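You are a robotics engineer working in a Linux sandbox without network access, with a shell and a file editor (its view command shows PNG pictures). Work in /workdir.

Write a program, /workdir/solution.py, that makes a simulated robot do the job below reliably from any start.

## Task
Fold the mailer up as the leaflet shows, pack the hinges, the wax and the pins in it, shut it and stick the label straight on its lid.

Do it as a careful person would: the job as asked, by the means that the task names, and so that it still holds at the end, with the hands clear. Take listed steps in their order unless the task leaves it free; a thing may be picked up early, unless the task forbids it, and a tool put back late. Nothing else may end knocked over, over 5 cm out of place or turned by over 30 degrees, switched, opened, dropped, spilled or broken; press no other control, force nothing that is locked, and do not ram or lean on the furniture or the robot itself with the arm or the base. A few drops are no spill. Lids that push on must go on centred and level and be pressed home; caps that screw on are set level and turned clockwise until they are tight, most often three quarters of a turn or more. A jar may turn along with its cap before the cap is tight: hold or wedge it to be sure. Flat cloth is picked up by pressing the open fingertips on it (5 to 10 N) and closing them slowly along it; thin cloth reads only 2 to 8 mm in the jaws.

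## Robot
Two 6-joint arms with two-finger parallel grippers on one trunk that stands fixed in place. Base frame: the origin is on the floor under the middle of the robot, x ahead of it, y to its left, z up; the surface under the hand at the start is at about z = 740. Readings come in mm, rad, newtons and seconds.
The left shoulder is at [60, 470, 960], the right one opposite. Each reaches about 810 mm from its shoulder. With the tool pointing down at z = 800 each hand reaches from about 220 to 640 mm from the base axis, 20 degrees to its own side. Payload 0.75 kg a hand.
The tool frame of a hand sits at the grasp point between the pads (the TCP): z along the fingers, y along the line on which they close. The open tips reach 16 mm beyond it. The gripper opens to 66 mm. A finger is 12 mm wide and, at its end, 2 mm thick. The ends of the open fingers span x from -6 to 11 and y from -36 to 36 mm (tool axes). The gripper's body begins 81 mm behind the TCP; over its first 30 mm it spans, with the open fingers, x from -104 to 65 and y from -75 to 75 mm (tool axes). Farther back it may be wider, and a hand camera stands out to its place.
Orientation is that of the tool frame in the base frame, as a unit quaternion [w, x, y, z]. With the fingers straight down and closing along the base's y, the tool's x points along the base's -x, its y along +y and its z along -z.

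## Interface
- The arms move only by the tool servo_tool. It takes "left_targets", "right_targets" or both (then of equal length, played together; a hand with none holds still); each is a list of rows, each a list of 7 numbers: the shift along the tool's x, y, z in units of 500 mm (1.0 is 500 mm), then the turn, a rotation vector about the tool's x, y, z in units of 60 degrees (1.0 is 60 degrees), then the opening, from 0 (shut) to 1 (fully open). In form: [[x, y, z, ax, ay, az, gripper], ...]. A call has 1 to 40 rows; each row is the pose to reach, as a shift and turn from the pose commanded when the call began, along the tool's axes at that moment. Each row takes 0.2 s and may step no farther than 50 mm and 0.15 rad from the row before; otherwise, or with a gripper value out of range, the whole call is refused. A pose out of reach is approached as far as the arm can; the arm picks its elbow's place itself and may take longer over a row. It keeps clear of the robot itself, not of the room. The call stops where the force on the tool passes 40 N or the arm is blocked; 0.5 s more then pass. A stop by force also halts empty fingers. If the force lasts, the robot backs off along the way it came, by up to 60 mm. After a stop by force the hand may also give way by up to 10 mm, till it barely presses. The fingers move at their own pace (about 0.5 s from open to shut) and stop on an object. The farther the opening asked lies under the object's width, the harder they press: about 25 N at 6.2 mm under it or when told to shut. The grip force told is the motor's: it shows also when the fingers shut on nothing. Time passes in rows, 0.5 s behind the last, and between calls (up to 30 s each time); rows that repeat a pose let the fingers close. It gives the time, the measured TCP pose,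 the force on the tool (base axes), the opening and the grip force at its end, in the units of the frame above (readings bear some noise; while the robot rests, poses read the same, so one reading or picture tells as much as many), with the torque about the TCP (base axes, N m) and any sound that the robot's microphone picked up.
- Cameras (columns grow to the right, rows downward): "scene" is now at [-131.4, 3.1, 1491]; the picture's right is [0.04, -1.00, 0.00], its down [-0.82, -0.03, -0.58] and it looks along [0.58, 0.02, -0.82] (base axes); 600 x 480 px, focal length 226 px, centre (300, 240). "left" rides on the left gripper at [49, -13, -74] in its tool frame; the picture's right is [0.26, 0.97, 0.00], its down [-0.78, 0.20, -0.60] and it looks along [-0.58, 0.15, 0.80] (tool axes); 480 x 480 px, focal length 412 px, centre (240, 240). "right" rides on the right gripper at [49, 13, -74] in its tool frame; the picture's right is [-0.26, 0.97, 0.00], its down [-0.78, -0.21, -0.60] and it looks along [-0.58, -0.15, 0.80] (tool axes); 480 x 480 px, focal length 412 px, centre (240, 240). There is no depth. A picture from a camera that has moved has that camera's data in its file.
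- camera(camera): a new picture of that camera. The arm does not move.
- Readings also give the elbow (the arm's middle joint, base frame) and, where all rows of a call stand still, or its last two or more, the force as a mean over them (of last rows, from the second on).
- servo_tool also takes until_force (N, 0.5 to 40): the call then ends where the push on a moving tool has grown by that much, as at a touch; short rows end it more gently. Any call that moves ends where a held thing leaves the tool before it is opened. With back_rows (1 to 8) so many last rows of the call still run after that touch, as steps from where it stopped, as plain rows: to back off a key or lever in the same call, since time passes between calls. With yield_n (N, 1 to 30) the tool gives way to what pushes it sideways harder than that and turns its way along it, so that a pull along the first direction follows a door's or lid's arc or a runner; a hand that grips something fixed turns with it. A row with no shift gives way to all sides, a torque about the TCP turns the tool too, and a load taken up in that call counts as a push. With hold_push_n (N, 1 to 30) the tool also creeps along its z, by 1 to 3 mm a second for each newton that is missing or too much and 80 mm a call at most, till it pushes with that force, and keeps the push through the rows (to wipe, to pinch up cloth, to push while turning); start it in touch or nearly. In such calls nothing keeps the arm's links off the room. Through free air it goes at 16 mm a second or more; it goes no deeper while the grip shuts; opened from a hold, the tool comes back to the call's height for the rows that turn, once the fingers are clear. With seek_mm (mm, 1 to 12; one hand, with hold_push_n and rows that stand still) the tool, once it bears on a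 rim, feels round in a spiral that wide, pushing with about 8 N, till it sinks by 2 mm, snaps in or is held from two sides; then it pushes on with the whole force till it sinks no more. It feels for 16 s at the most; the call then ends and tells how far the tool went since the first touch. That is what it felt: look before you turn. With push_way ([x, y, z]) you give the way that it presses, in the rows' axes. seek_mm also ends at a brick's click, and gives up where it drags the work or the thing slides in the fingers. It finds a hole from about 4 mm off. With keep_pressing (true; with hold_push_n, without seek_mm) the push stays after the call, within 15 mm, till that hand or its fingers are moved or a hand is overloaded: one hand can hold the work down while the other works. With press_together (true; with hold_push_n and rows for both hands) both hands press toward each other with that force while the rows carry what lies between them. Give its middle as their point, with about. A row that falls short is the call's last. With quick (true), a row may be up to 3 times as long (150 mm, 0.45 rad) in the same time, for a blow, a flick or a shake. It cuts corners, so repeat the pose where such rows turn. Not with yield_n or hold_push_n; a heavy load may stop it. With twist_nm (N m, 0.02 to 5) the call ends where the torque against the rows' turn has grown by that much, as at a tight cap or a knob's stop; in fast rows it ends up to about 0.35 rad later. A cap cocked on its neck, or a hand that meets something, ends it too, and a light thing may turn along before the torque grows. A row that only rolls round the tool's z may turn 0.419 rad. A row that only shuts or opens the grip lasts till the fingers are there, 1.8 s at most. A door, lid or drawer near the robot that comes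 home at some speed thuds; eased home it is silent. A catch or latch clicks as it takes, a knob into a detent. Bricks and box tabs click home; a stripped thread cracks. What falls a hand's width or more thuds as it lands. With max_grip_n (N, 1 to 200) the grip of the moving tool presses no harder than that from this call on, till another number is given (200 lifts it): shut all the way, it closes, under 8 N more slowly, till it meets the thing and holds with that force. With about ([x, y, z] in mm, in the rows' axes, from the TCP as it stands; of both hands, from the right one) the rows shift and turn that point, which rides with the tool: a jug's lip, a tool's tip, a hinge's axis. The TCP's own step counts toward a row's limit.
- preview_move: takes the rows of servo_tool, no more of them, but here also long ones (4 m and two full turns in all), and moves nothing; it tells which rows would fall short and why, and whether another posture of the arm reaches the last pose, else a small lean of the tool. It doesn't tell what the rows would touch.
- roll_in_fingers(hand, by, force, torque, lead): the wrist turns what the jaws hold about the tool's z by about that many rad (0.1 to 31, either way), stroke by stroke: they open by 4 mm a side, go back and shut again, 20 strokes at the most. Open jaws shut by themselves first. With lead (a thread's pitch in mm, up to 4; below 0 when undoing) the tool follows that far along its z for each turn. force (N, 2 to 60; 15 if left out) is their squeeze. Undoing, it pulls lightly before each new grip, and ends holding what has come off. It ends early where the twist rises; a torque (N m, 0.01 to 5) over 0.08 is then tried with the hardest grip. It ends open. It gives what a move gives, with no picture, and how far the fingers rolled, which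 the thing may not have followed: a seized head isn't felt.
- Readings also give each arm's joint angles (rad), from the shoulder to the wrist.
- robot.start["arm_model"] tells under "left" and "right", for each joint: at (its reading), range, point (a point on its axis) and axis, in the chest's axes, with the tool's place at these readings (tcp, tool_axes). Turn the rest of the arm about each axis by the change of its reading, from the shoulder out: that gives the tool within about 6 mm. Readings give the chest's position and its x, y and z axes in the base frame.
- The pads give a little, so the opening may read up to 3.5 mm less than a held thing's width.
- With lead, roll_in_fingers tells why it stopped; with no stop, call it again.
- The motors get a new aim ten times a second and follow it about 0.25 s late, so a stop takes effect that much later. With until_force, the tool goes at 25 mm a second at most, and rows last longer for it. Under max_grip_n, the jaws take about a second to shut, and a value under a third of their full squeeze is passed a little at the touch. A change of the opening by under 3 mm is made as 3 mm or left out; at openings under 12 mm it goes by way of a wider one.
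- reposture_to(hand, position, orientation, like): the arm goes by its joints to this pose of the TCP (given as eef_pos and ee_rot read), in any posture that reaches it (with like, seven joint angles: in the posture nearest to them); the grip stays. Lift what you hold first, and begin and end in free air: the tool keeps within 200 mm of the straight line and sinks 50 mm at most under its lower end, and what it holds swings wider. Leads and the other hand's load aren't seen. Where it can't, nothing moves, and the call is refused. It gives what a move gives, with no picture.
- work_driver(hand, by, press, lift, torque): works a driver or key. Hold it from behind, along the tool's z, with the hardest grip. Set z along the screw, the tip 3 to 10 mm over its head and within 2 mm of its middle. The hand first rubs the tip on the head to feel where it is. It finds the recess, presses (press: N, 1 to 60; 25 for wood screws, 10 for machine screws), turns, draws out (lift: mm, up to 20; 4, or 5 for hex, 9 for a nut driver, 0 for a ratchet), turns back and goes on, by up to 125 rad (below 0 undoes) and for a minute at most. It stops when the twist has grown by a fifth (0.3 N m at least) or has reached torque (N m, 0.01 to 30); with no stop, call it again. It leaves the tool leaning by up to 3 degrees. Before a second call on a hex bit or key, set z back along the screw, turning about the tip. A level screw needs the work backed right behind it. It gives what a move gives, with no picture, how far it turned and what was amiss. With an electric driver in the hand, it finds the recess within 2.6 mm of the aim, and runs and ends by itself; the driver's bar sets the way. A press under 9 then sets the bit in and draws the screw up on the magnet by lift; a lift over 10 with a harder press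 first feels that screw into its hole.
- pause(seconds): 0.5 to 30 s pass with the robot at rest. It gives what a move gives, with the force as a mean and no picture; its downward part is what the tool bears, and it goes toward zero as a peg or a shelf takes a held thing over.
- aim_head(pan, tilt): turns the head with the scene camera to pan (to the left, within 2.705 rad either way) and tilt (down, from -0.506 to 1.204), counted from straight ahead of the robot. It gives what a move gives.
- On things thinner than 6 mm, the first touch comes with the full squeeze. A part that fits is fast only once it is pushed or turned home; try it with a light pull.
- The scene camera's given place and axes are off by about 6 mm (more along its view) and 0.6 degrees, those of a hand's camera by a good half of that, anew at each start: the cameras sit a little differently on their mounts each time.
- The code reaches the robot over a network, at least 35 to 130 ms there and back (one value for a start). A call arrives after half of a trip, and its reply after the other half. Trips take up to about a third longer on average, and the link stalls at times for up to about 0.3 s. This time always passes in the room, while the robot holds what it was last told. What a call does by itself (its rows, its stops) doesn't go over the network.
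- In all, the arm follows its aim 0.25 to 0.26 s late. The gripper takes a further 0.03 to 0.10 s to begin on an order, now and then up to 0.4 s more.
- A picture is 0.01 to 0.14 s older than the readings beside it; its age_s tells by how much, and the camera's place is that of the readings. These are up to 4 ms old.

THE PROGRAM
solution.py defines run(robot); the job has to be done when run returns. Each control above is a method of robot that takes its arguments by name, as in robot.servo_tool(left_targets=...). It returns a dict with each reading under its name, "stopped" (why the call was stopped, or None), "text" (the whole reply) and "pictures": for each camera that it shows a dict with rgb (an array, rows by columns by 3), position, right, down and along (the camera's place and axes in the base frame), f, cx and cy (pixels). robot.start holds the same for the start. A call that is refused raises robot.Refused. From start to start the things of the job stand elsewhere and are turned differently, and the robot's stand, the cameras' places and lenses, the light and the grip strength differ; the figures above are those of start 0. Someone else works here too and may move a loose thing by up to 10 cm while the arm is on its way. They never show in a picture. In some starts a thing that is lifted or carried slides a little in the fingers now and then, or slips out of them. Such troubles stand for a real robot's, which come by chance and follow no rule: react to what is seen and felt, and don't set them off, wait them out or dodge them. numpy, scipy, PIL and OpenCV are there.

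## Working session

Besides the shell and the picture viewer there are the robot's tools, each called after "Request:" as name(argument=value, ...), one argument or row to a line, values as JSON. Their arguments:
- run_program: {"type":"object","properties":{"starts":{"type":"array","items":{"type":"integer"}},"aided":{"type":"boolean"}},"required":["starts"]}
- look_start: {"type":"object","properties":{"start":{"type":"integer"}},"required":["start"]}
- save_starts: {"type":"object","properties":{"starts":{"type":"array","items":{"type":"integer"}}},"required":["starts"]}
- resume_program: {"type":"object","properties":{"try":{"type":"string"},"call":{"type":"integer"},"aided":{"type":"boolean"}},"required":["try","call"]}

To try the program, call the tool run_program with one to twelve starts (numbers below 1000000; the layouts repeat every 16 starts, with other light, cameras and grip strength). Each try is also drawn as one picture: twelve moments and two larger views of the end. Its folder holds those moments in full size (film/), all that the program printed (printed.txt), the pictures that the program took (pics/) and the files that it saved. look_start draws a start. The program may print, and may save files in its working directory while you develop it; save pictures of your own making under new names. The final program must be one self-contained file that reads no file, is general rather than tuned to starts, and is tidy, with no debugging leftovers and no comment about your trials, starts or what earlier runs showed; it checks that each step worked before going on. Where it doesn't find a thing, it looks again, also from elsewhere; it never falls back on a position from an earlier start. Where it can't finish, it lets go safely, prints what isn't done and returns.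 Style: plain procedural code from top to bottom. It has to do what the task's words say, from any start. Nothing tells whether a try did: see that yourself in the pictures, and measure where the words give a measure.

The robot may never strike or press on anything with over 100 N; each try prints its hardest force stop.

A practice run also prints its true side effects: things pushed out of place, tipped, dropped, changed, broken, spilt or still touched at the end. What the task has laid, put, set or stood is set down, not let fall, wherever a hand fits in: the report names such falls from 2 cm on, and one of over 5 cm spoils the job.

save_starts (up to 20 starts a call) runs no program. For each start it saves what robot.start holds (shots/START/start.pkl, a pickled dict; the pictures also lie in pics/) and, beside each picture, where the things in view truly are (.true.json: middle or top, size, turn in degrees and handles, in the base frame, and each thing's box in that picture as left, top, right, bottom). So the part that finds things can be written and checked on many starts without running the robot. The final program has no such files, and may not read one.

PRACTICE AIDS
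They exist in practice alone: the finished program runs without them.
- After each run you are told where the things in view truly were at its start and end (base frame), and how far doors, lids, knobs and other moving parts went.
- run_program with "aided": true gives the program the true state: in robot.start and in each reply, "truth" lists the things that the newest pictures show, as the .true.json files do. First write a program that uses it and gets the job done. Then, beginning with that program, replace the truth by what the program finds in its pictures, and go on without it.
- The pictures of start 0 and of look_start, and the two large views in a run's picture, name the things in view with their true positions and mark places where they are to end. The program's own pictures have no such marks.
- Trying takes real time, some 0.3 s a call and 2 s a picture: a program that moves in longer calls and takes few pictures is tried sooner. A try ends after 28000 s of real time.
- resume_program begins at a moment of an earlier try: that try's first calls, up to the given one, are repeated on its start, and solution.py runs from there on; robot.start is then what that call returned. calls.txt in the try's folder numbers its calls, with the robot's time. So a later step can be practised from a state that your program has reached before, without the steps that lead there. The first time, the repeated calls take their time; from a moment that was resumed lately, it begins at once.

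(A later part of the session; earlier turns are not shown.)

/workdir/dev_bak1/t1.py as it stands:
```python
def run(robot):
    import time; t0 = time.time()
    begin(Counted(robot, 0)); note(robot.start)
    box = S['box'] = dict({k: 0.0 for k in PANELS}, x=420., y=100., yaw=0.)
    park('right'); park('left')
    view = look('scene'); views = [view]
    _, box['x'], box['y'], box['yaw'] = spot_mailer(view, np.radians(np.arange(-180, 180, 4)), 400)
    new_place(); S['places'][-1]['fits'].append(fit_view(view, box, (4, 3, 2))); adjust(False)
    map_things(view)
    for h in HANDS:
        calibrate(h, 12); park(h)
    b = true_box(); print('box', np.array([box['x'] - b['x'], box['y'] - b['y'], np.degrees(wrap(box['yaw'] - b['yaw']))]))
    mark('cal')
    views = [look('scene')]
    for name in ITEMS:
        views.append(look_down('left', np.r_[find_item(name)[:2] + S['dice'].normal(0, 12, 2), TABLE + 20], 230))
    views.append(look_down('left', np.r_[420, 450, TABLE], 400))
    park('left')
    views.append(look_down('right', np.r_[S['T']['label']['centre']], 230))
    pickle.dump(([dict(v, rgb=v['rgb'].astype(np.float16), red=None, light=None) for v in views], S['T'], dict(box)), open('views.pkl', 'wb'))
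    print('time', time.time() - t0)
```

```bash
cd /workdir; cat dev/p8_fold.py dev/p99_run.py
```

```text
def with_push(point, push):
    return (*point[:3], np.asarray(push, float), point[4])


def with_grip(point, width):
    return (*point[:2], width / 66, *point[3:])


def shifted(point, shift):
    return (point[0] + shift, *point[1:])


def backed(point, distance):
    return shifted(point, -distance * point[1][:, 2])


def press_on(h, point, force=12):
    travel(h, shifted(point, 60 * UP), shifted(point, 10 * UP))
    settle(h)
    move(h, point, with_push(point, -force * UP), step=5)


def lift_off(*hands, height=90):
    """Takes the push off where the hands have got to, and lifts them."""
    poses = {h: true_fk(h, joints(h)) for h in hands}
    together({h: [at(p + lift * UP, R, np.zeros(3)) for lift in (4, height)] for h, (p, R) in poses.items()}, 20)


def plan_slide(path, failures):
    """The hold that takes the mailer farthest along the path, and each hand's way points. Holds that have failed count for less."""
    best, turned = (0,), np.abs(wrap(path[:, 2] - path[0, 2])) > 0.15
    for number, (kind, hands, strains) in enumerate(slide_holds(path)):
        jumps = np.max([np.abs(np.diff(ik(h, p, R), axis=0, prepend=ik(h, p[:1], R[:1]))).max(1) for h, (p, R, *_) in hands.items()], 0)
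        n = np.argmax(np.r_[(strains > 0.99) | (jumps > 2) | (turned & (kind == 'fingers')), True])
        ways = {h: [(p[k], R[k], *rest) for k in range(n)] for h, (p, R, *rest) in hands.items()}
        best = max(best, ((n - 1) * 0.3 ** (failures.count(number) + (kind == 'fingers') / 2), -strains[:n].max(initial=0), number, kind, ways), key=lambda option: option[:2])
    if best[0] <= 0:
        raise Failed('no hand can slide the mailer on')
    return best[2:]


def drag(ways):
    """Fingertips press on the card and pull it along."""
    for h in HANDS:
        press_on(h, ways[h][0]) if h in ways else park(h)
    pulls = {h: [with_push(b, 5.5 * (b[0] - a[0]) / max(np.linalg.norm(b[0] - a[0]), 8) - 12 * UP) for a, b in zip(way, way[1:])] for h, way in ways.items()}
    count = len(next(iter(pulls.values())))
    for k in range(0, count - 1, 4):
        together({h: pull[k:min(k + 4, count - 1)] for h, pull in pulls.items()})
    follow({h: pull[-1:] for h, pull in pulls.items()}, 5)


def carry_along(h, points):
    """The jaws take a standing panel by its edge and draw the mailer along."""
    park(other(h))
    travel(h, with_grip(backed(points[0], 45), 44), with_grip(points[0], 44))
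    settle(h)
    jaws(h, 0, 15)
    move(h, *points[1:], step=12)
    settle(h)
    jaws(h, 44)
    move(h, with_grip(backed(points[-1], 40), 44))


def slide(path, failures):
    """Slides the mailer along the path, as far as one hold will take it. Tells whether that was all the way."""
    path = np.vstack([here(), path[min(len(path) - 1, 1):]])
    number, kind, ways = plan_slide(path, failures)
    (h, points), bumped = next(iter(ways.items())), False
    try:
        carry_along(h, points) if kind == 'jaws' else drag(ways)
    except Bumped:
        bumped = True
    p, R = true_fk(h, joints(h))
    reached = np.argmin([np.linalg.norm(p - p1) + 100 * np.linalg.norm(logm(R.T @ R1)) for p1, R1, *_ in points]) if bumped else len(points) - 1
    S['box'].update(zip(('x', 'y', 'yaw'), path[reached]))
    back_out() if bumped else lift_off(*ways)
    locate()
    if gap(here()[0], path[len(points) - 1]) > 0.6 * gap(path[0], path[len(points) - 1]):
        failures.append(number)
    return len(points) == len(path)


def bring(jobs, later=(), also=()):
    """Sees to it that the mailer lies where one of the jobs can be done, and those in also. Gives that job's number."""
    there, failures = True, []
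    for slides in range(16):
        strains = [job_strain(job, here())[0] for job in jobs]
        if max([min(strains)] + [job_strain(job, here())[0] for job in also if slides < 8]) < (0.93 if there else 0.6):
            return int(np.argmin(strains))
        for h in HANDS:
            park(h)
        map_things(look('scene'))
        path = route(jobs, later, also)
        if len(path) < 3 and min(strains) < 0.93:
            return int(np.argmin(strains))
        there = slide(path, failures)
    raise Failed('the mailer could not be brought to a place for the next step')


def work(what, left, action, tries=4, needed=True):
    """Goes at a step, with a new look after each go, till nothing of it is left."""
    for _ in range(tries):
        parts = left()
        if not parts:
            return
        try:
            action(parts)
        except (Bumped, S['robot'].Refused):
            back_out()
        locate()
    if needed and left():
        raise Failed(what)


def under(angle, *panels):
    return [panel for panel in panels if S['box'][panel] < angle]


def lying(*flaps):
    """Those of the flaps whose free edge lies too low for a fingertip to get under it."""
    heights = rims(S['box'])[0][:, 2] - TABLE
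    return [flap for flap in flaps if heights[RIM_OWNER == flap].max() < 11]


def pinch_up(flaps):
    """Pinches a flat flap's edge against the card, and tips the hand so that the edge lifts and stays a little raised."""
    flap = flaps[bring([[pinch_ways(flap)] for flap in flaps], {'tuck': [back_job()], 'front': [front_job()]}.get(flaps[0], [ear_job('back ear' + end) for end in '-+']))]
    h, way = choose([pinch_ways(flap)])
    (p, R0, _, _, tip), _, (_, R1, _, _, _) = room(way)
    foot, spin = p + R0 @ tip, logm(R0.T @ R1) / 38

    def tipped(degrees, width, grip, force=20):
        return at(foot, R0 @ expm(spin * degrees), tip * [1, width / 66, 1], grip / 66, -force * UP)

    park(other(h))
    travel(h, shifted(tipped(0, 66, 66, 0), 7 * UP))
    settle(h)
    move(h, tipped(0, 66, 66, 0), tipped(0, 66, 66, 6), step=4)
    jaws(h, 58, 25)
    foot = where(h, tip * [1, 58 / 66, 1]) * [1, 1, 0] + foot * UP
    S['aim'][h] = joints(h)
    move(h, tipped(0, 58, 58, 6), tipped(0, 58, 58))
    S['trim'][h] = (S['aim'][h] - joints(h)) * [0, 0, 0, 1, 0, 0]
    jaws(h, 50, 10)
    w = S['reply'][h + '_gripper_width'] + 1.5
    move(h, *[tipped(a, w, w - 8) for a in (1, 2, 3, 4, 6, 9, 13, 17)], tipped(23, w - 1, w - 8), tipped(38, w - 2, w - 8, 16))
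    held = S['reply'][h + '_gripper_force'] > 2.5
    wait(6 if held else 0.5)
    move(h, tipped(38, w - 2, w + 2, 6))
    S['trim'][h] = np.zeros(6)
    lift_off(h, height=60)
    S['box'][flap] = 18.0 * held


def lift_flaps(*flaps):
    work('a flap would not lift off the table', lambda: lying(*flaps), pinch_up, 3 + 2 * len(flaps))


def follow(ways, most):
    """Takes hands through their way points against springy loads: what a hand falls short, it makes up by pushing, up to a force."""
    extra, stages = {h: np.zeros(3) for h in ways}, list(zip(*ways.values()))
    for k, goals in enumerate(stages):
        for _ in range(5 if k == len(stages) - 1 else 2):
            together({h: [with_push(goal, goal[3] + extra[h])] for h, goal in zip(ways, goals)})
            worst = 0
            for h, (p, R, _, _, tip) in zip(ways, goals):
                short, J = p + R @ tip - where(h, tip), jacobian(h, S['aim'][h], tip)[:3]
                short[2] *= short[2] > 0 or where(h, tip)[2] > TABLE + 10
                short -= np.clip(short, -1.2, 1.2)
                push = extra[h] + 800 * np.linalg.solve(J / STIFFNESS @ J.T, short)
                extra[h], worst = push * most / max(np.linalg.norm(push), most), max(worst, np.linalg.norm(short))
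            if worst < (1.5 if k == len(stages) - 1 else 4):
                break


def stroke(h, points, most=5):
    follow({h: points}, most)


def take_up(job):
    """The other hand holds the mailer down, and the working hand goes to the beginning of its way."""
    h, way, holder = choose(job)
    points, holder = room(way), room(holder)
    park(h)
    press_on(other(h), holder[0], 15)
    travel(h, shifted(points[0], 15 * UP), points[0])
    settle(h)
    return h, points, holder


def draw_back(h, *points):
    move(h, *[with_push(point, (0, 0, 0)) for point in points], step=15)
    park(h)
    lift_off(other(h))


def fold_back(_):
    """Folds the back wall well past upright, since card springs back; the holding hand meanwhile bends the lid out of the way."""
    lift_flaps('tuck')
    bring([back_job()], [[pinch_ways('front')], front_job()])
    raised = S['box']['back'] > 17
    h, points, holder = take_up([[way[12 * raised:] for way in back_ways()], back_job()[1]])
    if not raised:
        stroke(h, points[1:9])
        wait(6)
        move(h, *points[9:13], step=18)
    move(h, *points[-8:-6], step=12)
    stroke(h, points[-6:], 10)
    move(other(h), with_push(holder[1], -12 * UP), step=8)
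    wait(8)
    draw_back(h, points[-4], points[-7], points[-8])
    S['box'].update({'back': 86.0, 'lid': -35.0})


def fold_front(_):
    lift_flaps('front')
    bring([front_job()])
    h, points, _ = take_up(front_job())
    stroke(h, points[1:], 10)
    wait(8)
    draw_back(h, points[7], points[6], shifted(points[6], 25 * crease('front')[1]))
    S['box']['front'] = 90.0


def fold_ear(ears):
    ready = [ear for ear in ears if ear.startswith('back') or 'back ear' + ear[-1] not in ears]
    ear = ready[bring([ear_job(ear) for ear in ready], [ear_job(ear) for ear in ears if ear not in ready] + [roll_job('-'), roll_job('+')])]
    h, points, _ = take_up(ear_job(ear))
    stroke(h, points[1:], 4)
    wait(8)
    draw_back(h, points[6], points[5], points[3])
    S['box'].update({ear: 88.0, ear.split()[0]: 79.0})


def square_up(_):
    """Draws the ears of one end together, which sets the front and back walls upright."""
    bring([[square_ways()]])
    h, way = choose([square_ways()])
    park(other(h))
    press_on(h, room(way)[0], 10)
    jaws(h, 36, 10)
    lift_off(h)
    S['box'].update(front=85.0, back=85.0)


def unrolled():
    return [end for end in '-+' if S['box']['outer' + end] < 78 or S['box']['top' + end] + S['box']['inner' + end] < 155]


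def roll_side(ends):
    """One hand rolls the side over and pins it by its ridge; the other squeezes the inner wall upright; then the ridge is pressed till the tabs click."""
    lift_flaps(*['inner' + end for end in ends])
    if len(ends) == 2:
        bring([roll_job(end) for end in ends], also=[[square_ways()]])
        work('the walls lean out', lambda: under(84, 'front', 'back'), square_up, 1, needed=False)
    end = ends[bring([roll_job(end) for end in ends], [pack_job()] * (len(ends) == 1))]
    h, points, helper = take_up(roll_job(end))
    g, ridge, inward, clicks = other(h), points[-1], -crease('outer' + end)[1], S['clicks']
    move(h, *points[1:8], step=12)
    settle(h)
    stroke(h, points[8:-1])
    move(h, ridge, step=9)
    lift_off(g, height=15)
    move(g, *helper[1:4], max_grip_n=15)
    settle(g)
    for point in helper[4:7]:
        move(g, point, step=9)
    move(h, with_push(shifted(ridge, 14 * UP), (0, 0, 0)), step=5)
    move(g, with_grip(helper[7], 18), step=5, max_grip_n=30)
    jaws(g, 0, 30)
    jaws(g, 15, 6)
    move(h, with_push(ridge, (0, 0, 0)), step=3)
    for force in range(8, 27, 2):
        move(h, with_push(ridge, inward - force * UP), step=5)
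        if S['clicks'] >= clicks + 2 or S['reply'][h + '_force'][2] > 31:
            break
    jaws(g, 50)
    lift_off(g, height=60)
    lift_off(h, height=40)
    park(g)
    if S['clicks'] > clicks:
        S['box'].update({panel + end: 89.0 for panel in ('outer', 'top', 'inner', 'front ear', 'back ear')}, front=88.0, back=88.0)
    else:
        S['box'].update({'outer' + end: 45.0, 'top' + end: 45.0, 'inner' + end: 45.0})


def turn_flap(h, points):
    """Takes a flap of the lid in the jaws, turns it through the way points and holds it there for a while."""
    travel(h, with_push(with_grip(backed(points[0], 50), 48), 0 * UP), with_push(with_grip(points[0], 48), 0 * UP))
    settle(h)
    jaws(h, 0, 20)
    stroke(h, points[1:])
    wait(3)


def fold_wing(wings):
    wing = wings[bring([wing_job(wing[-1]) for wing in wings], [tuck_job(), shut_job(), label_job()])]
    h, way, holder = choose(wing_job(wing[-1]))
    points = room(way)
    park(h)
    press_on(other(h), room(holder)[0])
    turn_flap(h, points[:7])
    move(h, points[5], points[4], step=12)
    jaws(h, 24)
    move(h, with_grip(backed(points[4], 55), 24), with_grip(points[7], 24), points[7], points[8], step=15)
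    settle(h)
    stroke(h, points[9:])
    wait(5)
    move(h, *points[12:8:-1], step=6)
    draw_back(h, points[8], points[7])
    S['box'][wing] = 87.0


def fold_tuck(_):
    """The last step at which the mailer can still be moved, so its place has to suit those that follow."""
    bring([tuck_job()], also=[shut_job(), label_job()] if S['box']['lid'] < -10 else [])
    h, way = choose(tuck_job())
    points = room(way)
    park(other(h))
    turn_flap(h, points[:7])
    stroke(h, points[7:])
    move(h, with_push(points[-1], 0 * UP))
    jaws(h, 30)
    move(h, with_push(with_grip(backed(points[-1], 55), 30), 0 * UP))
    S['box'].update(lid=2.0, tuck=60.0)


def tuck_in(_):
    """One hand holds the lid half shut while the other bends the flap under it; then the lid is rocked down with the flap behind the front wall."""
    h, way, cradle = choose(shut_job(S['box']['lid'], S['box']['tuck']))
    g, points, cradle = other(h), room(way), room(cradle)
    park(h)
    travel(g, backed(cradle[0], 110))
    travel(h, points[0])
    settle(h)
    stroke(h, points[1:5])
    move(g, backed(cradle[0], 12), step=12)
    settle(g)
    move(g, cradle[0], step=4)
    move(h, points[5], step=6)
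    follow({h: points[6:9], g: cradle[:1] * 3}, 14)
    follow({h: [with_push(point, S['push'][h]) for point in points[9:]], g: [with_push(point, S['push'][g]) for point in cradle[1:4]]}, 10)
    together({h: [with_push(backed(points[-1], 40), 0 * UP)], g: [with_push(cradle[3], S['push'][g] * UP)]})
    stroke(g, [with_push(point, S['push'][g]) for point in cradle[4:]], 10)
    move(g, backed(cradle[-1], 30))
    park(g)
    S['box'].update(lid=86.0, tuck=88.0)


def press_lid():
    h, way = choose([lid_press_ways()])
    points = room(way)
    park(other(h))
    travel(h, points[0])
    settle(h)
    stroke(h, points[1:], 12)
    lift_off(h)
    S['box'].update(lid=91.0, tuck=88.0)


def run(robot):
    begin(robot)
    S['box'] = dict({panel: 0.0 for panel in PANELS}, x=420.0, y=100.0, yaw=0.0)
    try:
        calibrate('left')
        clear_table()
        if len(blank_views('right')[0]) < 100:
            locate()
            bring([middle_job()], [[pinch_ways('tuck')], back_job()])
        calibrate('right')
        find_label()
        locate()
        work('the back wall does not stand', lambda: under(70, 'back'), fold_back)
        work('the back wall leans out', lambda: under(81, 'back'), fold_back, 1, needed=False)
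        work('the front wall does not stand', lambda: under(70, 'front'), fold_front)
        work('the front wall leans out', lambda: under(84, 'front'), fold_front, 2, needed=False)
        lift_flaps('inner-', 'inner+')
        work('an ear does not stay in', lambda: under(65, 'back ear-', 'front ear-', 'back ear+', 'front ear+'), fold_ear, 10)
        work('a side wall does not lock', unrolled, roll_side, 7)
        for name in SLOTS:
            pack(name)
        locate()
        work('a wing of the lid does not stay in', lambda: under(79, 'wing-', 'wing+'), fold_wing, 6)
        work('the tuck flap does not stay bent', lambda: under(48, 'tuck'), fold_tuck)
        work('the lid does not stay shut', lambda: under(78, 'lid'), tuck_in)
        press_lid()
        locate()
        stick_label()
        print('Done: the mailer is folded, packed, shut and labelled.')
    except (Failed, Bumped, robot.Refused) as reason:
        print('Not done, from this step on:', reason)
    back_out()
```

```bash
cd /workdir; cat dev/p9_pack.py dev/p91_label.py
```

```text
SLOTS = {'wax': 0, 'hinges': -45, 'pins': 46}


def item_searches(name):
    """Where to look for a small box: where it was last, where the scene camera shows its colour, in the mailer, then all over."""
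    if name in S['items']:
        yield S['items'][name][0][:2]
    for h in HANDS:
        park(h)
    yield from item_spots(look('scene'), name)
    yield here()[0, :2]
    yield from (np.array([x, y]) for y in (430, 580, 280, 130) for x in (320, 450, 580))


def find_item(name):
    """Finds a small box by the left hand's camera from straight above it."""
    park('right')
    for target in item_searches(name):
        for _ in range(3):
            item, miss = item_in(look_down('left', np.r_[target, TABLE + 20], 260), name)
            if item is None:
                break
            if miss < 3.2 + 3 * in_mailer(item) and np.linalg.norm(item[0][:2] - target) < 45:
                S['items'][name] = item
                return item
            target = item[0][:2]
    raise Failed('the %s cannot be found' % name)


def grasp_at(place, size, R):
    """The fingertips round a small box, with the tool turned by R in the box's own frame."""
    return at([*place[:2], TABLE + place[3] + size[2] - 12], rot_z(place[2]) @ R, grip=(size[1] + 18) / 66)


def ease(*points):
    return max(strain('left', np.array([p, p + 70 * UP]), np.array([R, R]), heights=False) for p, R, *_ in points)


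def low_over(size):
    """A rule for travel that carries a small box no higher than the things on the way ask for."""
    heights, points = S['heights'].copy(), rims(S['box'])[0]
    column, row = np.round(cells(points)).astype(int).T
    np.maximum.at(heights, (row, column), points[:, 2] - TABLE)
    heights = cv2.dilate(np.maximum(heights, 26), disk(10))
    parts = np.vstack([BODY, [(x, y, 30 + size[2] - 26) for x in (-40, 0, 40) for y in (-20, 20)]])
    return lambda p, R: (TABLE + 16 + height_at(p + parts @ R.T, heights) - (p + parts @ R.T)[:, 2]).max()


def shift_item(name, item, grasp, target):
    """Takes a small box from one way point to another. Where it has been moved or is lost on the way, the hand just rises."""
    h, size = 'left', item[1]
    travel(h, shifted(grasp, 45 * UP))
    settle(h)
    view, top = look(h), item_corners(*item)[:4]
    inside = project(view, np.vstack([top.mean(0), 0.6 * top.mean(0) + 0.4 * top]))
    if np.nanmean(sample(item_mask(view, name, 50).astype(np.float32), inside)) < 0.7:
        return
    move(h, grasp, step=10)
    settle(h)
    if abs(jaws(h, 0, 12) - size[1]) < 6:
        target = with_grip(target, 0)
        travel(h, shifted(target, 62 * UP), lift=low_over(size))
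        for height in (28, 0):
            settle(h)
            if S['reply'][h + '_gripper_width'] > size[1] - 8:
                move(h, shifted(target, height * UP), step=7)
        S['items'][name] = np.r_[where(h)[:2], item[0][2] + np.arctan2(*(target[1] @ grasp[1].T)[1::-1, 0]), 0], size
    jaws(h, size[1] + 5)
    move(h, at(where(h) + 75 * UP, aimed(h)[1]), step=10)


def draw_nearer(item):
    """Presses the fingertips on a small box that cannot be taken where it lies, and drags it toward the middle of the hand's reach."""
    top = item_corners(*item)[:4].mean(0)
    x, y, _ = shoulder('left') - top
    R = lean(np.degrees(np.arctan2(y, x)), np.interp(np.hypot(x, y), (400, 620), (85, 52)), 0)
    drag({'left': [at(top + k * np.sign(np.hypot(x, y) - 400) * unit([x, y, 0]), R, np.array([-2.0, 0, 16]), 0) for k in range(0, 91, 15)]})
    lift_off('left')


def set_aside(name, item):
    """Sets a small box down on a free spot at the left, if there is one."""
    for h in HANDS:
        park(h)
    map_things(look('scene'))
    reach, (place, size) = np.hypot(MAP_X - 60, MAP_Y - 470), item
    free = (cv2.erode(S['free'] * S['table'], disk(15)) > 0) & (reach > 270) & (reach < 520) & (MAP_Y > 480)
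    if free.any():
        k = np.where(free, np.minimum(MAP_Y, 640) - 0.4 * np.abs(MAP_X - 400), -np.inf).argmax()
        turns = [(rot_z(half) @ turn([0, 1, 0], pitch) @ DOWN, abs(pitch) / 100) for half in (0, np.pi) for pitch in (0, -15, 15, -30, 30)]
        R, _ = min(turns, key=lambda option: max(ease(grasp_at(place, size, option[0])), 0.5) + option[1])
        targets = [(grasp_at((MAP_X.flat[k], MAP_Y.flat[k], yaw, 0), size, R), abs(np.sin(yaw)) / 2) for yaw in np.radians(range(0, 360, 15))]
        target, _ = min(targets, key=lambda option: max(ease(option[0]), 0.6) + option[1] + 9 * (ease(option[0]) > 0.95))
        if ease(grasp_at(place, size, R), target) < 1:
            shift_item(name, item, grasp_at(place, size, R), target)
        elif not in_mailer(item):
            draw_nearer(item)


def clear_table():
    """Sets the small boxes that lie near the blank farther left, so that it has room to turn."""
    for name in ITEMS:
        find_item(name)
    for name in sorted(ITEMS, key=lambda name: -S['items'][name][0][1]):
        for _ in range(3):
            if S['items'][name][0][1] < 470:
                set_aside(name, S['items'][name])
                find_item(name)


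def slot_ways(name, size):
    """A small box in the jaws, set down across the mailer's floor."""
    return [[at([SLOTS[name], 2, size[2] - 10], lean(-90, elevation, roll), grip=0)] for elevation, roll in ((90, 0), (80, 0), (70, 0), (70, 180))]


def pack_job():
    return [[sum(ways, []) for ways in zip(*[slot_ways(name, ITEMS[name]) for name in SLOTS])], 'left']


def packed(name):
    corners = in_box_frame(item_corners(*S['items'][name]))
    return abs(corners[:, 0].mean() - SLOTS[name]) < 10 and np.abs(corners[:, 1]).max() < 55


def pack(name):
    """Puts a small box into its slot, and looks whether it lies there."""
    for tries in range(6):
        place, size = item = find_item(name)
        if packed(name):
            return
        if tries:
            locate('left')
        bring([pack_job()], [wing_job('-'), wing_job('+'), tuck_job(), shut_job(), label_job()])
        pairs = [(grasp_at(place, size, rot_z(half) @ way[0][1]), room(way)[0]) for way in slot_ways(name, size) for half in (-np.pi / 2, np.pi / 2)]
        try:
            grasp, target = min(pairs, key=lambda pair: ease(*pair))
            park('right')
            shift_item(name, item, grasp, target) if ease(grasp) < 1 else set_aside(name, item)
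        except (Bumped, S['robot'].Refused):
            back_out()
    raise Failed('the %s could not be packed' % name)


LABEL = np.array([(-45, -35, 0), (45, -35, 0), (45, 35, 0), (-45, 35, 0)], float)
LABEL_SPOT = np.array([20, 1.75, 56.5])


def snap(view, image, corners, spread, reaches):
    """Shifts and turns the corners of a convex thing till its outline lies where the image falls off. Also gives the share of the outline found."""
    middle, x = corners.mean(0), np.zeros(6)

    def moved(x):
        return middle + (corners - middle) @ expm(x[3:] * np.radians(spread[3:])).T + x[:3] * spread[:3]

    for reach in reaches:
        ends = cv2.convexHull(project(view, moved(x)).astype(np.float32), returnPoints=False).ravel()
        a, b, t = np.repeat(ends, 16), np.repeat(np.roll(ends, -1), 16), np.tile(np.linspace(0.08, 0.92, 16), len(ends))[:, None]

        def outline(x):
            pixels = project(view, moved(x))
            return pixels[a] + t * (pixels[b] - pixels[a]), pixels[b] - pixels[a]

        points, along = outline(x)
        n, steps = along[:, ::-1] * [1, -1] / np.linalg.norm(along, axis=1, keepdims=True), np.arange(-reach - 1.5, reach + 1.6, 0.5)
        line = sample(image, points[:, None] + n[:, None] * steps[:, None])
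        drop = np.nan_to_num(line[:, :-6] - line[:, 6:])
        target, found = points + n * steps[3 + drop.argmax(1)][:, None], drop.max(1) > 0.15
        fit = least_squares(lambda x: np.r_[((outline(x)[0] - target) * n).sum(1)[found], x], x, loss='cauchy', f_scale=max(reach / 5, 0.7), max_nfev=20)
        x = fit.x
    return moved(x), (np.abs(fit.fun[:-6]) < 1.5).sum() / len(a)


def whiteness(view, radius=9):
    """How light the darkest colour is, with print closed over."""
    return cv2.morphologyEx(np.log(view['rgb'].min(2)), cv2.MORPH_CLOSE, disk(radius))


def peel_way(azimuth, roll, corner, first, last):
    """The jaws take a free corner of the label and turn it back over the feeder's edge, since it only peels at a wide angle."""
    stages = [(a, a, 7 + a / 50) for a in np.linspace(first, last, 7)] + [(last, 116, 15), (last, 116, 24), (70, 105, 60), (55, 95, 100)]
    way = [at([corner, -11 - radius * np.cos(np.radians(a)), 72 + radius * np.sin(np.radians(a))], lean(azimuth, 0, roll, -tilt), grip=0) for tilt, a, radius in stages]
    return [backed(way[0], 35)] + way


def lay_way(azimuth, roll, corner):
    """The label in the jaws slopes down to its far edge, and lies flat once the fingertips are near the lid."""
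    return [at(LABEL_SPOT + [corner, -18, lift], lean(azimuth, 0, roll, -22), grip=0) for lift in (52, 8)]


def label_grips():
    """The ways in which the right hand can peel the label off the feeder, with their prices."""
    grips, bulk, S['bulk'] = {}, S['bulk'], 0 * S['bulk']
    for azimuth in range(-150, -29, 15):
        for roll in ROLLS:
            for corner in (-35, 35):
                for first, last in ((28, 110), (42, 110), (28, 97), (42, 97)):
                    way, grip = peel_way(azimuth, roll, corner, first, last), (azimuth, roll, corner)
                    worst = strain_at('right', way, S['label'][None])[0]
                    if worst < 0.95 and (azimuth + 90) * corner > -1200:
                        grips[grip] = min(grips.get(grip, (9,)), (max(worst, 0.5) + (110 - last) / 25 + first / 200 + abs(azimuth + 90) / 300, first, last))
    S['bulk'] = bulk
    best = min(grips.values(), default=(0,))[0]
    return {grip: price for grip, price in grips.items() if price[0] < best + 0.45}


def rub_ways():
    """The shut fingertips on the label: first on its middle, then at its corners."""
    poses = [(azimuth, elevation, roll) for azimuth in (90, 110, 70, 130, 50) for elevation in (62, 74) for roll in ROLLS]
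    return [sum(hold_ways([(*LABEL_SPOT[:2] + place, azimuth, elevation, [roll]) for place in [(0, 12), *LABEL[:, :2]]], 0, 56), []) for azimuth, elevation, roll in poses]


def lid_holds():
    return hold_ways([(-62, -15, azimuth, elevation, ROLLS) for azimuth in (-90, -115, -140) for elevation in (58, 70)], 0, 56)


def label_job():
    return [[lay_way(*grip) for grip in S['label_grips']], rub_ways(), 'right']


def white_patch(view, height, near, within):
    """The place and the turn (give or take a half turn) of the label-sized white patch that lies at a height near a point."""
    white = from_above(view, whiteness(view, 1 if view['name'] == 'scene' else 9), height)
    white = np.where(np.hypot(MAP_X - near[0], MAP_Y - near[1]) < within, white, 0)
    count, blobs, stats, middles = cv2.connectedComponentsWithStats(cv2.morphologyEx((white > white.max() - 0.25).astype(np.uint8), cv2.MORPH_OPEN, disk(1)))
    for k in sorted(range(1, count), key=lambda k: abs(stats[k, 4] * CELL ** 2 - 6300)):
        (x, y), (a, b), angle = cv2.minAreaRect(np.c_[MAP_X[blobs == k], MAP_Y[blobs == k]].astype(np.float32))
        if 65 < max(a, b) < 115 and 45 < min(a, b) < 90:
            return np.array([x, y, np.radians(angle + 90 * (a < b))])


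def find_label():
    """Where the label lies on its feeder; the dark feeder tells which edge is the free one."""
    for h in HANDS:
        park(h)
    rough = white_patch(look('scene'), 75, (420, -260), 230)
    for target in ([] if rough is None else [rough[:2]] * 2) + [(x, y) for y in (-230, -330) for x in (420, 320, 520)]:
        view = look_down('right', np.r_[target, TABLE + 75], 230)
        place = white_patch(view, 75, target, 130)
        if place is not None:
            sides = [np.nanmean(sample(view['light'], project(view, np.array([(u, v, 75) for u in (-30, 0, 30)]) @ rot_z(place[2]).T + [*place[:2], TABLE]))) for v in (-50, 50)]
            corners = LABEL @ rot_z(place[2] + np.pi * (sides[0] < sides[1])).T + [*place[:2], TABLE + 75]
            corners, share = snap(view, whiteness(view), corners, np.array([20, 20, 3, 0.5, 0.5, 15]), (14, 7, 3))
            along = corners[1] + corners[2] - corners[0] - corners[3]
            if share > 0.5:
                S['label'] = np.r_[corners.mean(0)[:2], np.arctan2(along[1], along[0])]
                S['label_grips'] = label_grips()
                return
    raise Failed('the label cannot be found on its feeder')


def peel_label(grip):
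    h, (_, first, last) = 'right', S['label_grips'][grip]
    points = room(peel_way(*grip, first, last), dict(zip(('x', 'y', 'yaw'), S['label'])))
    travel(h, with_grip(points[0], first * 0.7))
    settle(h)
    move(h, with_grip(points[1], first * 0.7), step=6)
    settle(h)
    jaws(h, 0)
    move(h, *points[2:], step=5)


def refit(view):
    """Corrects the mailer's place from one close view."""
    new_place()
    add_fit(fit_view(view, S['box'], (8, 4, 3)), 30, 0.3)


def label_on_lid(lift=0.0):
    M, origin = placed('floor')
    return origin + (LABEL + LABEL_SPOT + lift * UP) @ M.T


def label_error(corners):
    """How far a flat label's middle is from its spot on the lid, and by what angle it is askew."""
    M, origin = placed('floor')
    along = M.T @ (corners[1] + corners[2] - corners[0] - corners[3])
    return (corners.mean(0) - origin - M @ LABEL_SPOT) * [1, 1, 0], np.degrees(np.arctan2(along[1], along[0]))


def lay_label(grip):
    """The right hand lays the label on the lid and steers it straight under the left hand's camera; the left fingertips then tack it."""
    h, g, (azimuth, roll, corner) = 'right', 'left', grip
    above, down = room(lay_way(*grip))
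    travel(h, shifted(above, 30 * UP), above)
    settle(h)
    look_down(g, room([at(LABEL_SPOT + [0, 20, 5], DOWN, np.zeros(3))])[0][0], 240)
    held = (LABEL - [corner, -18, 0]) @ lean(azimuth, 0, roll) + TIP
    for k in range(9):
        view, (p, R) = look(g), true_fk(h, joints(h))
        refit(view)
        corners, share = snap(view, whiteness(view), p + held @ R.T, np.array([6, 6, 3, 8, 8, 10]), (30, 16, 8, 4, 3))
        if share < 0.4:
            return False
        held, tip = (corners - p) @ R, where(h)
        flat = tip + (corners - tip) @ expm(np.cross(unit(np.cross(corners[1] - corners[0], corners[3] - corners[0])), UP)).T
        off, skew = label_error(flat)
        if k > 1 and np.linalg.norm(off) < 4 and abs(skew) < 0.7:
            break
        straight, middle, (p, R) = turn(UP, -skew), flat.mean(0), aimed(h)
        goal = middle - off + straight @ (tip - middle)
        goal[2] = (down[0] + down[1] @ TIP)[2]
        move(h, *[at(goal + lift * UP, straight @ R) for lift in ((30, 0) if k == 0 else (0,))], step=4)
        settle(h)
        if k == 0:
            held = (label_on_lid(4) - aimed(h)[0]) @ aimed(h)[1]
    press_on(g, room(min(rub_ways(), key=lambda way: strain_at(g, way, here())[0]))[0], 10)
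    jaws(h, 8)
    p, R = aimed(h)
    move(h, at(p - 45 * R[:, 2], R, np.zeros(3)), step=5)
    lift_off(g)
    park(h)
    return True


def press_label():
    """Presses the label on with the fingertips, spot by spot from the middle outward; strokes would drag the light box along."""
    h, way, holder = choose([rub_ways(), lid_holds()])
    (M, origin), (_, R, _, _, tip) = placed('floor'), room(way)[0]

    def over(u, v, lift=0, force=0):
        return at(origin + M @ (LABEL_SPOT + [u, v, lift]), R, tip, 0, -force * UP)

    press_on(other(h), room(holder)[0])
    travel(h, over(0, 0, 10))
    settle(h)
    for u in sorted(np.linspace(-39, 39, 9), key=abs):
        move(h, over(u, -31, 9), step=15)
        settle(h)
        dabs = [over(u, v, lift, force) for v in np.linspace(-33, 29, 9) for lift, force in ((8, 0), (0, 4), (0, 7), (0, 7), (8, 0))]
        move(h, *dabs[:-1], step=12)
        move(h, over(u, 31, 10))
    lift_off(h)
    lift_off(other(h))
    park(other(h))


def label_seen():
    """How far the label on the lid is off its spot and askew, or None if it isn't there."""
    view = look_down('left', label_on_lid().mean(0), 260)
    refit(view)
    corners, share = snap(view, whiteness(view), label_on_lid(-1), np.array([15, 15, 1.5, 1, 1, 10]), (30, 16, 8, 4, 3))
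    return label_error(corners) if share > 0.5 else None


def stick_label():
    for _ in range(4):
        try:
            find_label()
            bring([label_job()])
            grip = min(S['label_grips'], key=lambda grip: S['label_grips'][grip][0] + max(strain_at('right', lay_way(*grip), here())[0], 0.5) ** 3)
            peel_label(grip)
            lay_label(grip)
        except (Bumped, S['robot'].Refused):
            back_out()
        park('right')
        if label_seen() is not None:
            press_label()
            return
    raise Failed('the label could not be laid on the lid')
```

```bash
cd /workdir; cat dev/dbg.py dev/t1.py dev/sm.py; cat dev/lg.sh
```

```text
import pickle, time, traceback
np.set_printoptions(precision=1, suppress=True, linewidth=250)
NAMES = {'front wall': 'front', 'back wall': 'back', 'lid': 'lid', 'tuck flap': 'tuck'}
for a_, b_ in (('left ', '-'), ('right ', '+')):
    NAMES.update({a_ + k: v + b_ for k, v in {'front ear': 'front ear', 'back ear': 'back ear', 'outer wall': 'outer', 'wall top': 'top', 'inner wall': 'inner', 'lid wing': 'wing'}.items()})
D = dict(depth=0, t0=time.time(), peek=True, sync=True, nv=0)
def log(*a):
    with open('log.txt', 'a') as f: print('%4d' % getattr(S.get('robot'), 'n', 0), ' ' * D['depth'], *a, file=f)
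def note(reply):
    S.setdefault('T', {}).update({t['name']: t for t in reply.get('truth', [])})
    if reply.get('truth'):
        S['fresh'] = {t['name'] for t in reply['truth']}; S.setdefault('age', {}).update({t['name']: getattr(S.get('robot'), 'n', 0) for t in reply['truth']})
def true_box():
    T = S.get('T', {}); box = dict(S['box'], **{k: T['mailer ' + n]['now'] for n, k in NAMES.items() if 'mailer ' + n in T})
    m, age = T.get('mailer'), S.get('age', {})
    if m and min(age.get('mailer %s wall top' % k, 0) for k in ('left', 'right')) > age.get('mailer', 0) and box['outer-'] > 80 and box['outer+'] > 80:
        a, b = (np.array(T['mailer %s wall top' % k]['centre'][:2]) for k in ('left', 'right'))
        m = dict(centre=(a + b) / 2, yaw=np.degrees(np.arctan2(*(b - a)[::-1])), tilt=0)
    if m: box.update(x=m['centre'][0], y=m['centre'][1], yaw=np.radians(m['yaw']), tilt=m['tilt'])
    return box
def fresh(k, within=6):
    return any(v == k and S['robot'].n - S.get('age', {}).get('mailer ' + n, -99) <= within for n, v in NAMES.items())
def sync():
    if D['sync']: S['box'].update({k: v for k, v in true_box().items() if k in PANELS and fresh(k)})
def truth(cam='scene'):
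    S['robot'].camera(camera=cam)
SHORT = lambda k: k.replace('front ', 'f').replace('back ', 'b').replace('outer', 'o').replace('inner', 'i').replace('top', 't').replace('wing', 'w').replace('ear', 'e')
def state(b=None):
    t = b is None; b = b or true_box()
    return '(%.0f %.0f %.0f%s) ' % (b['x'], b['y'], np.degrees(wrap(b['yaw'])), ' t%d' % b['tilt'] if b.get('tilt') else '') + ' '.join('%s%s%.0f' % (SHORT(k), ':' if not t or fresh(k) else '?', b[k]) for k in PANELS if abs(b[k]) > 3.5 and not (k[-1] in '+-' and k[:4] != 'wing' and b['outer' + k[-1]] > 85 and b['inner' + k[-1]] > 84 and k[:5] != 'inner'))
def brief(h, tag='', pt=TIP):
    p, R = aimed(h); M = rot_z(S['box']['yaw'])
    log(tag, h[0], 'e', np.round(M.T @ (where(h, pt) - p - R @ pt)).astype(int), 'F', np.round(M.T @ np.array(S['reply'][h + '_force'])).astype(int), 'g', round(S['reply'][h + '_gripper_width']), round(S['reply'][h + '_gripper_force']), state())
class Counted:
    def __init__(self, robot, n): self.robot, self.n, self.start, self.Refused = robot, n, robot.start, robot.Refused
    def __getattr__(self, name):
        def call(**k):
            try: r = getattr(self.robot, name)(**k)
            except self.Refused as e: log('REFUSED', e); raise
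            self.n += 1
            note(r)
            if name == 'camera': D['raw'] = r['pictures'][k['camera']]['rgb']
            snd = [x for x in r['text'].split('\n') if 'sound' in x or 'click' in x or 'heard' in x or 'short by' in x]
            if snd or r.get('stopped'): log('!', r.get('stopped'), str(snd)[:160])
            return r
        return call
def mark(name):
    pickle.dump((S['robot'].n, {k: v for k, v in S.items() if k not in ('robot', 'reply', 'heights', 'bulk', 'table', 'free')}, {k: S[k].astype(np.int16) for k in ('heights', 'bulk', 'table', 'free') if k in S}), __import__('gzip').open('mark_%d.pkl' % S['robot'].n, 'wb'))
def restore(robot, run, n):
    import glob, gzip
    folder = glob.glob('/workdir/runs/%s*' % run)[0]
    k = max(k for k in (int(f.split('_')[-1][:-4]) for f in glob.glob(folder + '/mark_*.pkl')) if k <= n)
    _, s, m = pickle.load(gzip.open(folder + '/mark_%d.pkl' % k, 'rb'))
    S.update(s, robot=Counted(robot, n), reply=getattr(robot, 'start', None)); S.update({k: v.astype(np.float32 if k in ('heights', 'bulk') else np.uint8) for k, v in m.items()})
    S.setdefault('bent', {h: np.zeros(6) for h in HANDS})
    if k < n:
        S['box'].update(pickle.load(open(folder + '/views_%04d.pkl' % n, 'rb'))['got'])
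        for h in HANDS if S['reply'] else (): take_stock(h)
def shot(h, name, box=None):
    v = look(h); im = np.ascontiguousarray(np.asarray(v['raw'], np.uint8)[..., ::-1])
    for k, sh in SHAPES.items():
        R, p = placed(k, box); P = np.c_[sh, np.zeros(len(sh))] @ R.T + p
        for a, b in zip(P, np.roll(P, -1, 0)):
            L = np.linspace(a, b, 12); L = L[(L - v['eye']) @ v['axes'][:, 2] > 15]
            if len(L) > 1: cv2.polylines(im, [np.round(project(v, L).clip(-3000, 3000) * 16).astype(np.int32)], False, (0, 0, 255), 1, cv2.LINE_AA, 4)
    for g in HANDS:
        for s in (-1, 1): cv2.circle(im, tuple(np.round(project(v, where(g, TIP + [0, s * S['reply'][g + '_gripper_width'] / 2, 0])).clip(-3000, 3000)).astype(int).tolist()), 3, (255, 255, 0), 1)
    cv2.putText(im, name, (5, 20), 0, 0.6, (255, 0, 0), 2); cv2.imwrite('shot_%04d.png' % S['robot'].n, im)
    return v
def lab():
    L = S['T'].get('label'); b = true_box()
    return L and ('label' + '?' * ('label' not in S['fresh']), rot_z(-b['yaw']) @ (np.array(L['centre']) - [b['x'], b['y'], TABLE]), round(wrap(L['yaw'] - np.degrees(b['yaw']), 360)), L['tilt'])
def hook(name, before=None, after=None, nest=True):
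    f = globals()[name]
    def g(*a, **k):
        if before: before(*a, **k)
        D['depth'] += nest
        try: r = f(*a, **k)
        except (Failed, Bumped) as e: log('X', name, e); raise
        finally: D['depth'] -= nest
        if after: after(r, *a, **k)
        return r
    globals()[name] = g
def _step(name):
    def before(*a, **k): mark(name); log(name.upper(), *[x for x in a if isinstance(x, (str, list))], 't=%d' % (time.time() - D['t0']))
    hook(name, before)
for n_ in 'calibrate clear_table pinch_up fold_back fold_front fold_ear square_up roll_side pack fold_wing fold_tuck tuck_in press_lid stick_label press_label back_out'.split(): _step(n_)
def _look(view, name): view['raw'] = D.get('raw')
hook('look', after=_look)
def _premeasure(views): D['prior'] = dict(S['box'])
def _measured(ok, views):
    b, box = true_box(), S['box']; D['nv'] += 1
    keep = [dict({k: v[k] for k in ('name', 'f', 'centre', 'given', 'joints', 'eye', 'axes')}, jpg=cv2.imencode('.jpg', np.asarray(v['raw'], np.uint8), [cv2.IMWRITE_JPEG_QUALITY, 95])[1]) for v in views]
    pickle.dump(dict(views=keep, prior=D['prior'], true=b, fresh=[k for k in PANELS if fresh(k)], cal=S['cal'], mount=S['mount'], items=S['items'], got=dict(box)), open('views_%04d.pkl' % S['robot'].n, 'wb'))
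    off = ' '.join('%s%+.0f' % (SHORT(k), box[k] - b[k]) for k in PANELS if fresh(k) and abs(box[k] - b[k]) > 5)
    log('seen' if ok else 'UNSEEN', views[0]['name'][0], np.array([box['x'] - b['x'], box['y'] - b['y'], np.degrees(wrap(box['yaw'] - b['yaw']))]), [round(float(f['share']), 1) for f in S['places'][-1]['fits']], state() if S.get('T') else state(box), off and '| ' + off)
hook('measure', _premeasure, _measured)
hook('route', after=lambda r, *a: log('route', len(r), r[-1] * [1, 1, 57.3]))
def _plan(r, path, f):
    n = len(next(iter(r[2].values()))); log('slide', r[1], r[0], *[h[0] for h in r[2]], '%d/%d' % (n, len(path)), path[n - 1] * [1, 1, 57.3])
hook('plan_slide', after=_plan)
hook('drag', after=lambda r, ways: log('  end', *[x for h in ways for x in (np.round(where(h, ways[h][0][4]) - aimed(h)[0] - aimed(h)[1] @ ways[h][0][4]), np.round(S['push'][h]), np.round(S['reply'][h + '_force']))]))
hook('choose', after=lambda r, job: log('by', r[0], '%.2f' % job_strain(job, here())[0]))
hook('adjust', after=lambda r, learn: D.update(misfit=r) if learn else None)
hook('calibrate', after=lambda r, h: log('cal %.2f' % D['misfit'], [sum(f['name'] == h for f in p['fits']) for p in S['places']], np.degrees(S['cal'][h][:6]), S['cal'][h][6:9], S['cal'][h][12:15]), nest=False)
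def _item(r, name):
    t = S['T'].get(name); log('item', name, r[0][:2], r[1][2], t and (r[0][:2] - t['centre'][:2], round(wrap(np.degrees(r[0][2]) - t['yaw'], 180)), t['foot_top_z'], t['tilt']), in_box_frame(item_corners(*r)).mean(0)[:2] if in_mailer(r) else '')
hook('find_item', after=_item)
hook('item_in', after=lambda r, view, name: r[1] > 2.5 and log('item?', name, round(r[1], 1)))
hook('shift_item', lambda name, item, grasp, target: log('shift', name, '%.2f %.2f' % (ease(grasp), ease(target)), target[0]))
hook('jaws', after=lambda r, h, w, *a: w == 0 and log('grip', h[0], r, S['reply'][h + '_gripper_force']))
def _stroke(r, h, points, *a):
    if D['peek'] and S.get('T'): truth()
    brief(h, 'stroke %.0fN' % np.linalg.norm(S['push'][h]), points[-1][4])
hook('stroke', after=_stroke)
def _label(r):
    L = S['T'].get('label'); log('label', S['label'] * [1, 1, 57.3], L and (S['label'][:2] - L['centre'][:2], round(wrap(np.degrees(S['label'][2]) - L['yaw'], 360), 1)), len(S['label_grips']))
hook('find_label', after=_label)
hook('peel_label', lambda grip: log('peel', grip, S['label_grips'][grip]))
hook('label_error', after=lambda r, c: log('label off', rot_z(-S['box']['yaw']) @ r[0], round(r[1], 1), lab()))
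hook('snap', after=lambda r, *a: r[1] < 0.6 and log('snap share', r[1]))
_run, _begin = run, begin
def begin(robot):
    _begin(robot); note(robot.start)
def run(robot):
    try: _run(Counted(robot, 0))
    except Exception: log(traceback.format_exc()); raise
    log('END t=%d' % (time.time() - D['t0']), state() if S.get('T') else '', lab() if S.get('T') else '')
def go_on(robot, options):
    """options: (try, call, keyword of the line of run to begin with)"""
    import glob
    for name, n, word in options:
        line = open(glob.glob('/workdir/runs/%s*' % name)[0] + '/calls.txt').read().split('\n')[n - 1].split()
        if abs(float(line[1]) - robot.start['t']) < 0.3: break
    else: raise Exception('no such moment %s' % robot.start['t'])
    restore(robot, name, n); note(robot.start); log('RESUME', name, n)
    src = open('/workdir/dev/p99_run.py').read(); body = src[src.index('    try:'):].split('\n')
    k = next(i for i, l in enumerate(body) if word in l)
    try: exec('if 1:\n' + '\n'.join(body[:1] + body[k:]), dict(globals(), robot=robot))
    except Exception: log(traceback.format_exc()); raise
    log('END t=%d' % (time.time() - D['t0']), state() if S.get('T') else '', lab() if S.get('T') else '')
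_work = work
def work(what, left, action, tries=4, needed=True):
    return _work(what, left, action, min(tries, len(left()) + D.get('spare', 9)), needed)
WATCH = {'roll_side': 'helper', 'fold_wing': 'scene', 'fold_tuck': 'scene', 'tuck_in': 'scene', 'press_lid': 'scene'}
def _watching(name):
    f = globals()[name]
    def g(*a):
        D['watch'] = name; D['hand'] = None
        try: return f(*a)
        finally: D['watch'] = None
    globals()[name] = g
for n_ in WATCH: _watching(n_)
def _quiet(name):
    f = globals()[name]
    def g(*a, **k):
        w, D['watch'] = D.get('watch'), None
        try: return f(*a, **k)
        finally: D['watch'] = w
    globals()[name] = g
for n_ in 'bring locate lift_flaps take_up lift_off travel press_on draw_back back_out settle'.split(): _quiet(n_)
hook('choose', after=lambda r, job: D.update(hand=r[0]), nest=False)
def _watch(tag):
    if not (D.get('watch') and D.get('hand') and S.get('T')): return
    h = D['hand']; before = true_box()
    truth(other(h) if WATCH[D['watch']] == 'helper' else 'scene')
    b = true_box(); M, o = placed('floor'); out = []
    for g in (h, other(h)):
        if where(g)[2] < TABLE + 260: out += [g[0], np.round(M.T @ (where(g) - o)).astype(int), np.round(M.T @ (where(g) - aimed(g)[0] - aimed(g)[1] @ TIP)).astype(int), 'F', np.round(M.T @ np.array(S['reply'][g + '_force'])).astype(int), 'g%.0f/%.0f' % (S['reply'][g + '_gripper_width'], S['reply'][g + '_gripper_force'])]
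    keys = [k for k in PANELS if (k[:3] in ('out', 'top', 'inn') and 3 < b['outer' + k[-1]]) == (D['watch'] == 'roll_side') and (k[:3] in ('out', 'top', 'inn')) == (D['watch'] == 'roll_side') and 'ear' not in k and k not in ('front', 'back') and fresh(k, 0)]
    log('w', tag, *out, '|', np.round(M.T @ [b['x'] - S['box']['x'], b['y'] - S['box']['y'], 0])[:2].astype(int), round(np.degrees(wrap(b['yaw'] - S['box']['yaw']))), *['%s%.0f' % (SHORT(k), b[k]) for k in keys])
hook('together', after=lambda r, *a: D.get('watch') != 'roll_side' and _watch('t'), nest=False)
hook('move', after=lambda r, *a, **k: _watch('m'), nest=False)
hook('jaws', after=lambda r, *a: _watch('j'), nest=False)
D['spare'] = 2
_pack = pack
def pack(name):
    try: _pack(name)
    except Failed: pass
import sys, re, glob
# sm.py run-glob from to : compact log
pat = sys.argv[1]; a = sys.argv[2] if len(sys.argv) > 2 else '0'; b = sys.argv[3] if len(sys.argv) > 3 else '99999'; keep = sys.argv[4] if len(sys.argv) > 4 else ''
for r in sorted(glob.glob('/workdir/runs/' + pat)):
    out, last, on = [], {}, False
    for l in open(r + '/log.txt'):
        m = re.match(r' *(\d+) +(.*)', l)
        if not m:
            if on: out.append(l.rstrip())
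            continue
        n, t = int(m[1]), re.sub(' +', ' ', m[2])
        on = on or (n >= int(a) if a.isdigit() else re.match(a, t))
        if on and (n > int(b) if b.isdigit() else re.match(b, t)): break
        w = t.split()[0]
        def delta(t):
            def f(m):
                old = last.get(m[1]); v = int(m[3])
                if m[2] == '?' or (old is not None and abs(old - v) < 4): return ''
                if w != 'stroke': last[m[1]] = v
                return ' %s%d' % (m[1][:2] if m[1][-1] not in '+-' else m[1], v)
            return re.sub(r' ([a-z]+[-+]?)([:?])(-?\d+)', f, t)
        if w in ('seen', 'UNSEEN', 'stroke'): t = delta(t)
        if not on: continue
        if w in ('end', 'route', 'grip', 'item', 'w', 'by', 'X') and w not in keep.split(','): continue
        if w == 'seen' and 'err' not in keep: t = re.sub(r'seen . \[[^]]*\] \[[^]]*\] ', '=', t)
        if w == 'slide': t = re.sub(r'slide (.)\w+ \d+ ([lr ]+) (\S+) \[ *(\S+) +(\S+) +(\S+) *\]', lambda m: '%s%s%s>%.0f,%.0f,%.0f' % (m[1], m[2].replace(' ', ''), m[3], *map(float, m.groups()[3:])), t)
        if w == 'stroke': t = re.sub(r'stroke (\S+) (.) e (\[.*?\]) F (\[.*?\]) g \d+ \d+', r'S\2\1\3', t).replace('[ ', '[')
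        t = t.replace('the force on the tool passed its limit at', '').replace('(the readings are from after the stop); the commanded pose is now the measured one', '').replace('stopped in ', '').replace('; the commanded pose is now the measured one', '')
        if w.isupper() and len(w) > 2: t = '\n%d ' % n + re.sub(r" t=\d+|['\[\]]", '', t)[:28]
        elif w == 'w' or 'nl' in keep: t = '\n%d ' % n + t
        out.append(t.strip(' '))
    print('==', r.split('/')[-1], ' '.join(out))
# lg.sh run from [n]
awk -v a=${2:-0} '$1+0>=a || $1 !~ /^[0-9]+$/' /workdir/runs/$1/log.txt | grep -v -e '  item ' -e ' X ' -e 'BACK_OUT' | sed 's/the force on the tool passed its limit at//; s/(the readings are from after the stop); the commanded pose is now the measured one//; s/stopped in //; s/  */ /g' | cut -c1-${4:-150} | head -${3:-200}
```

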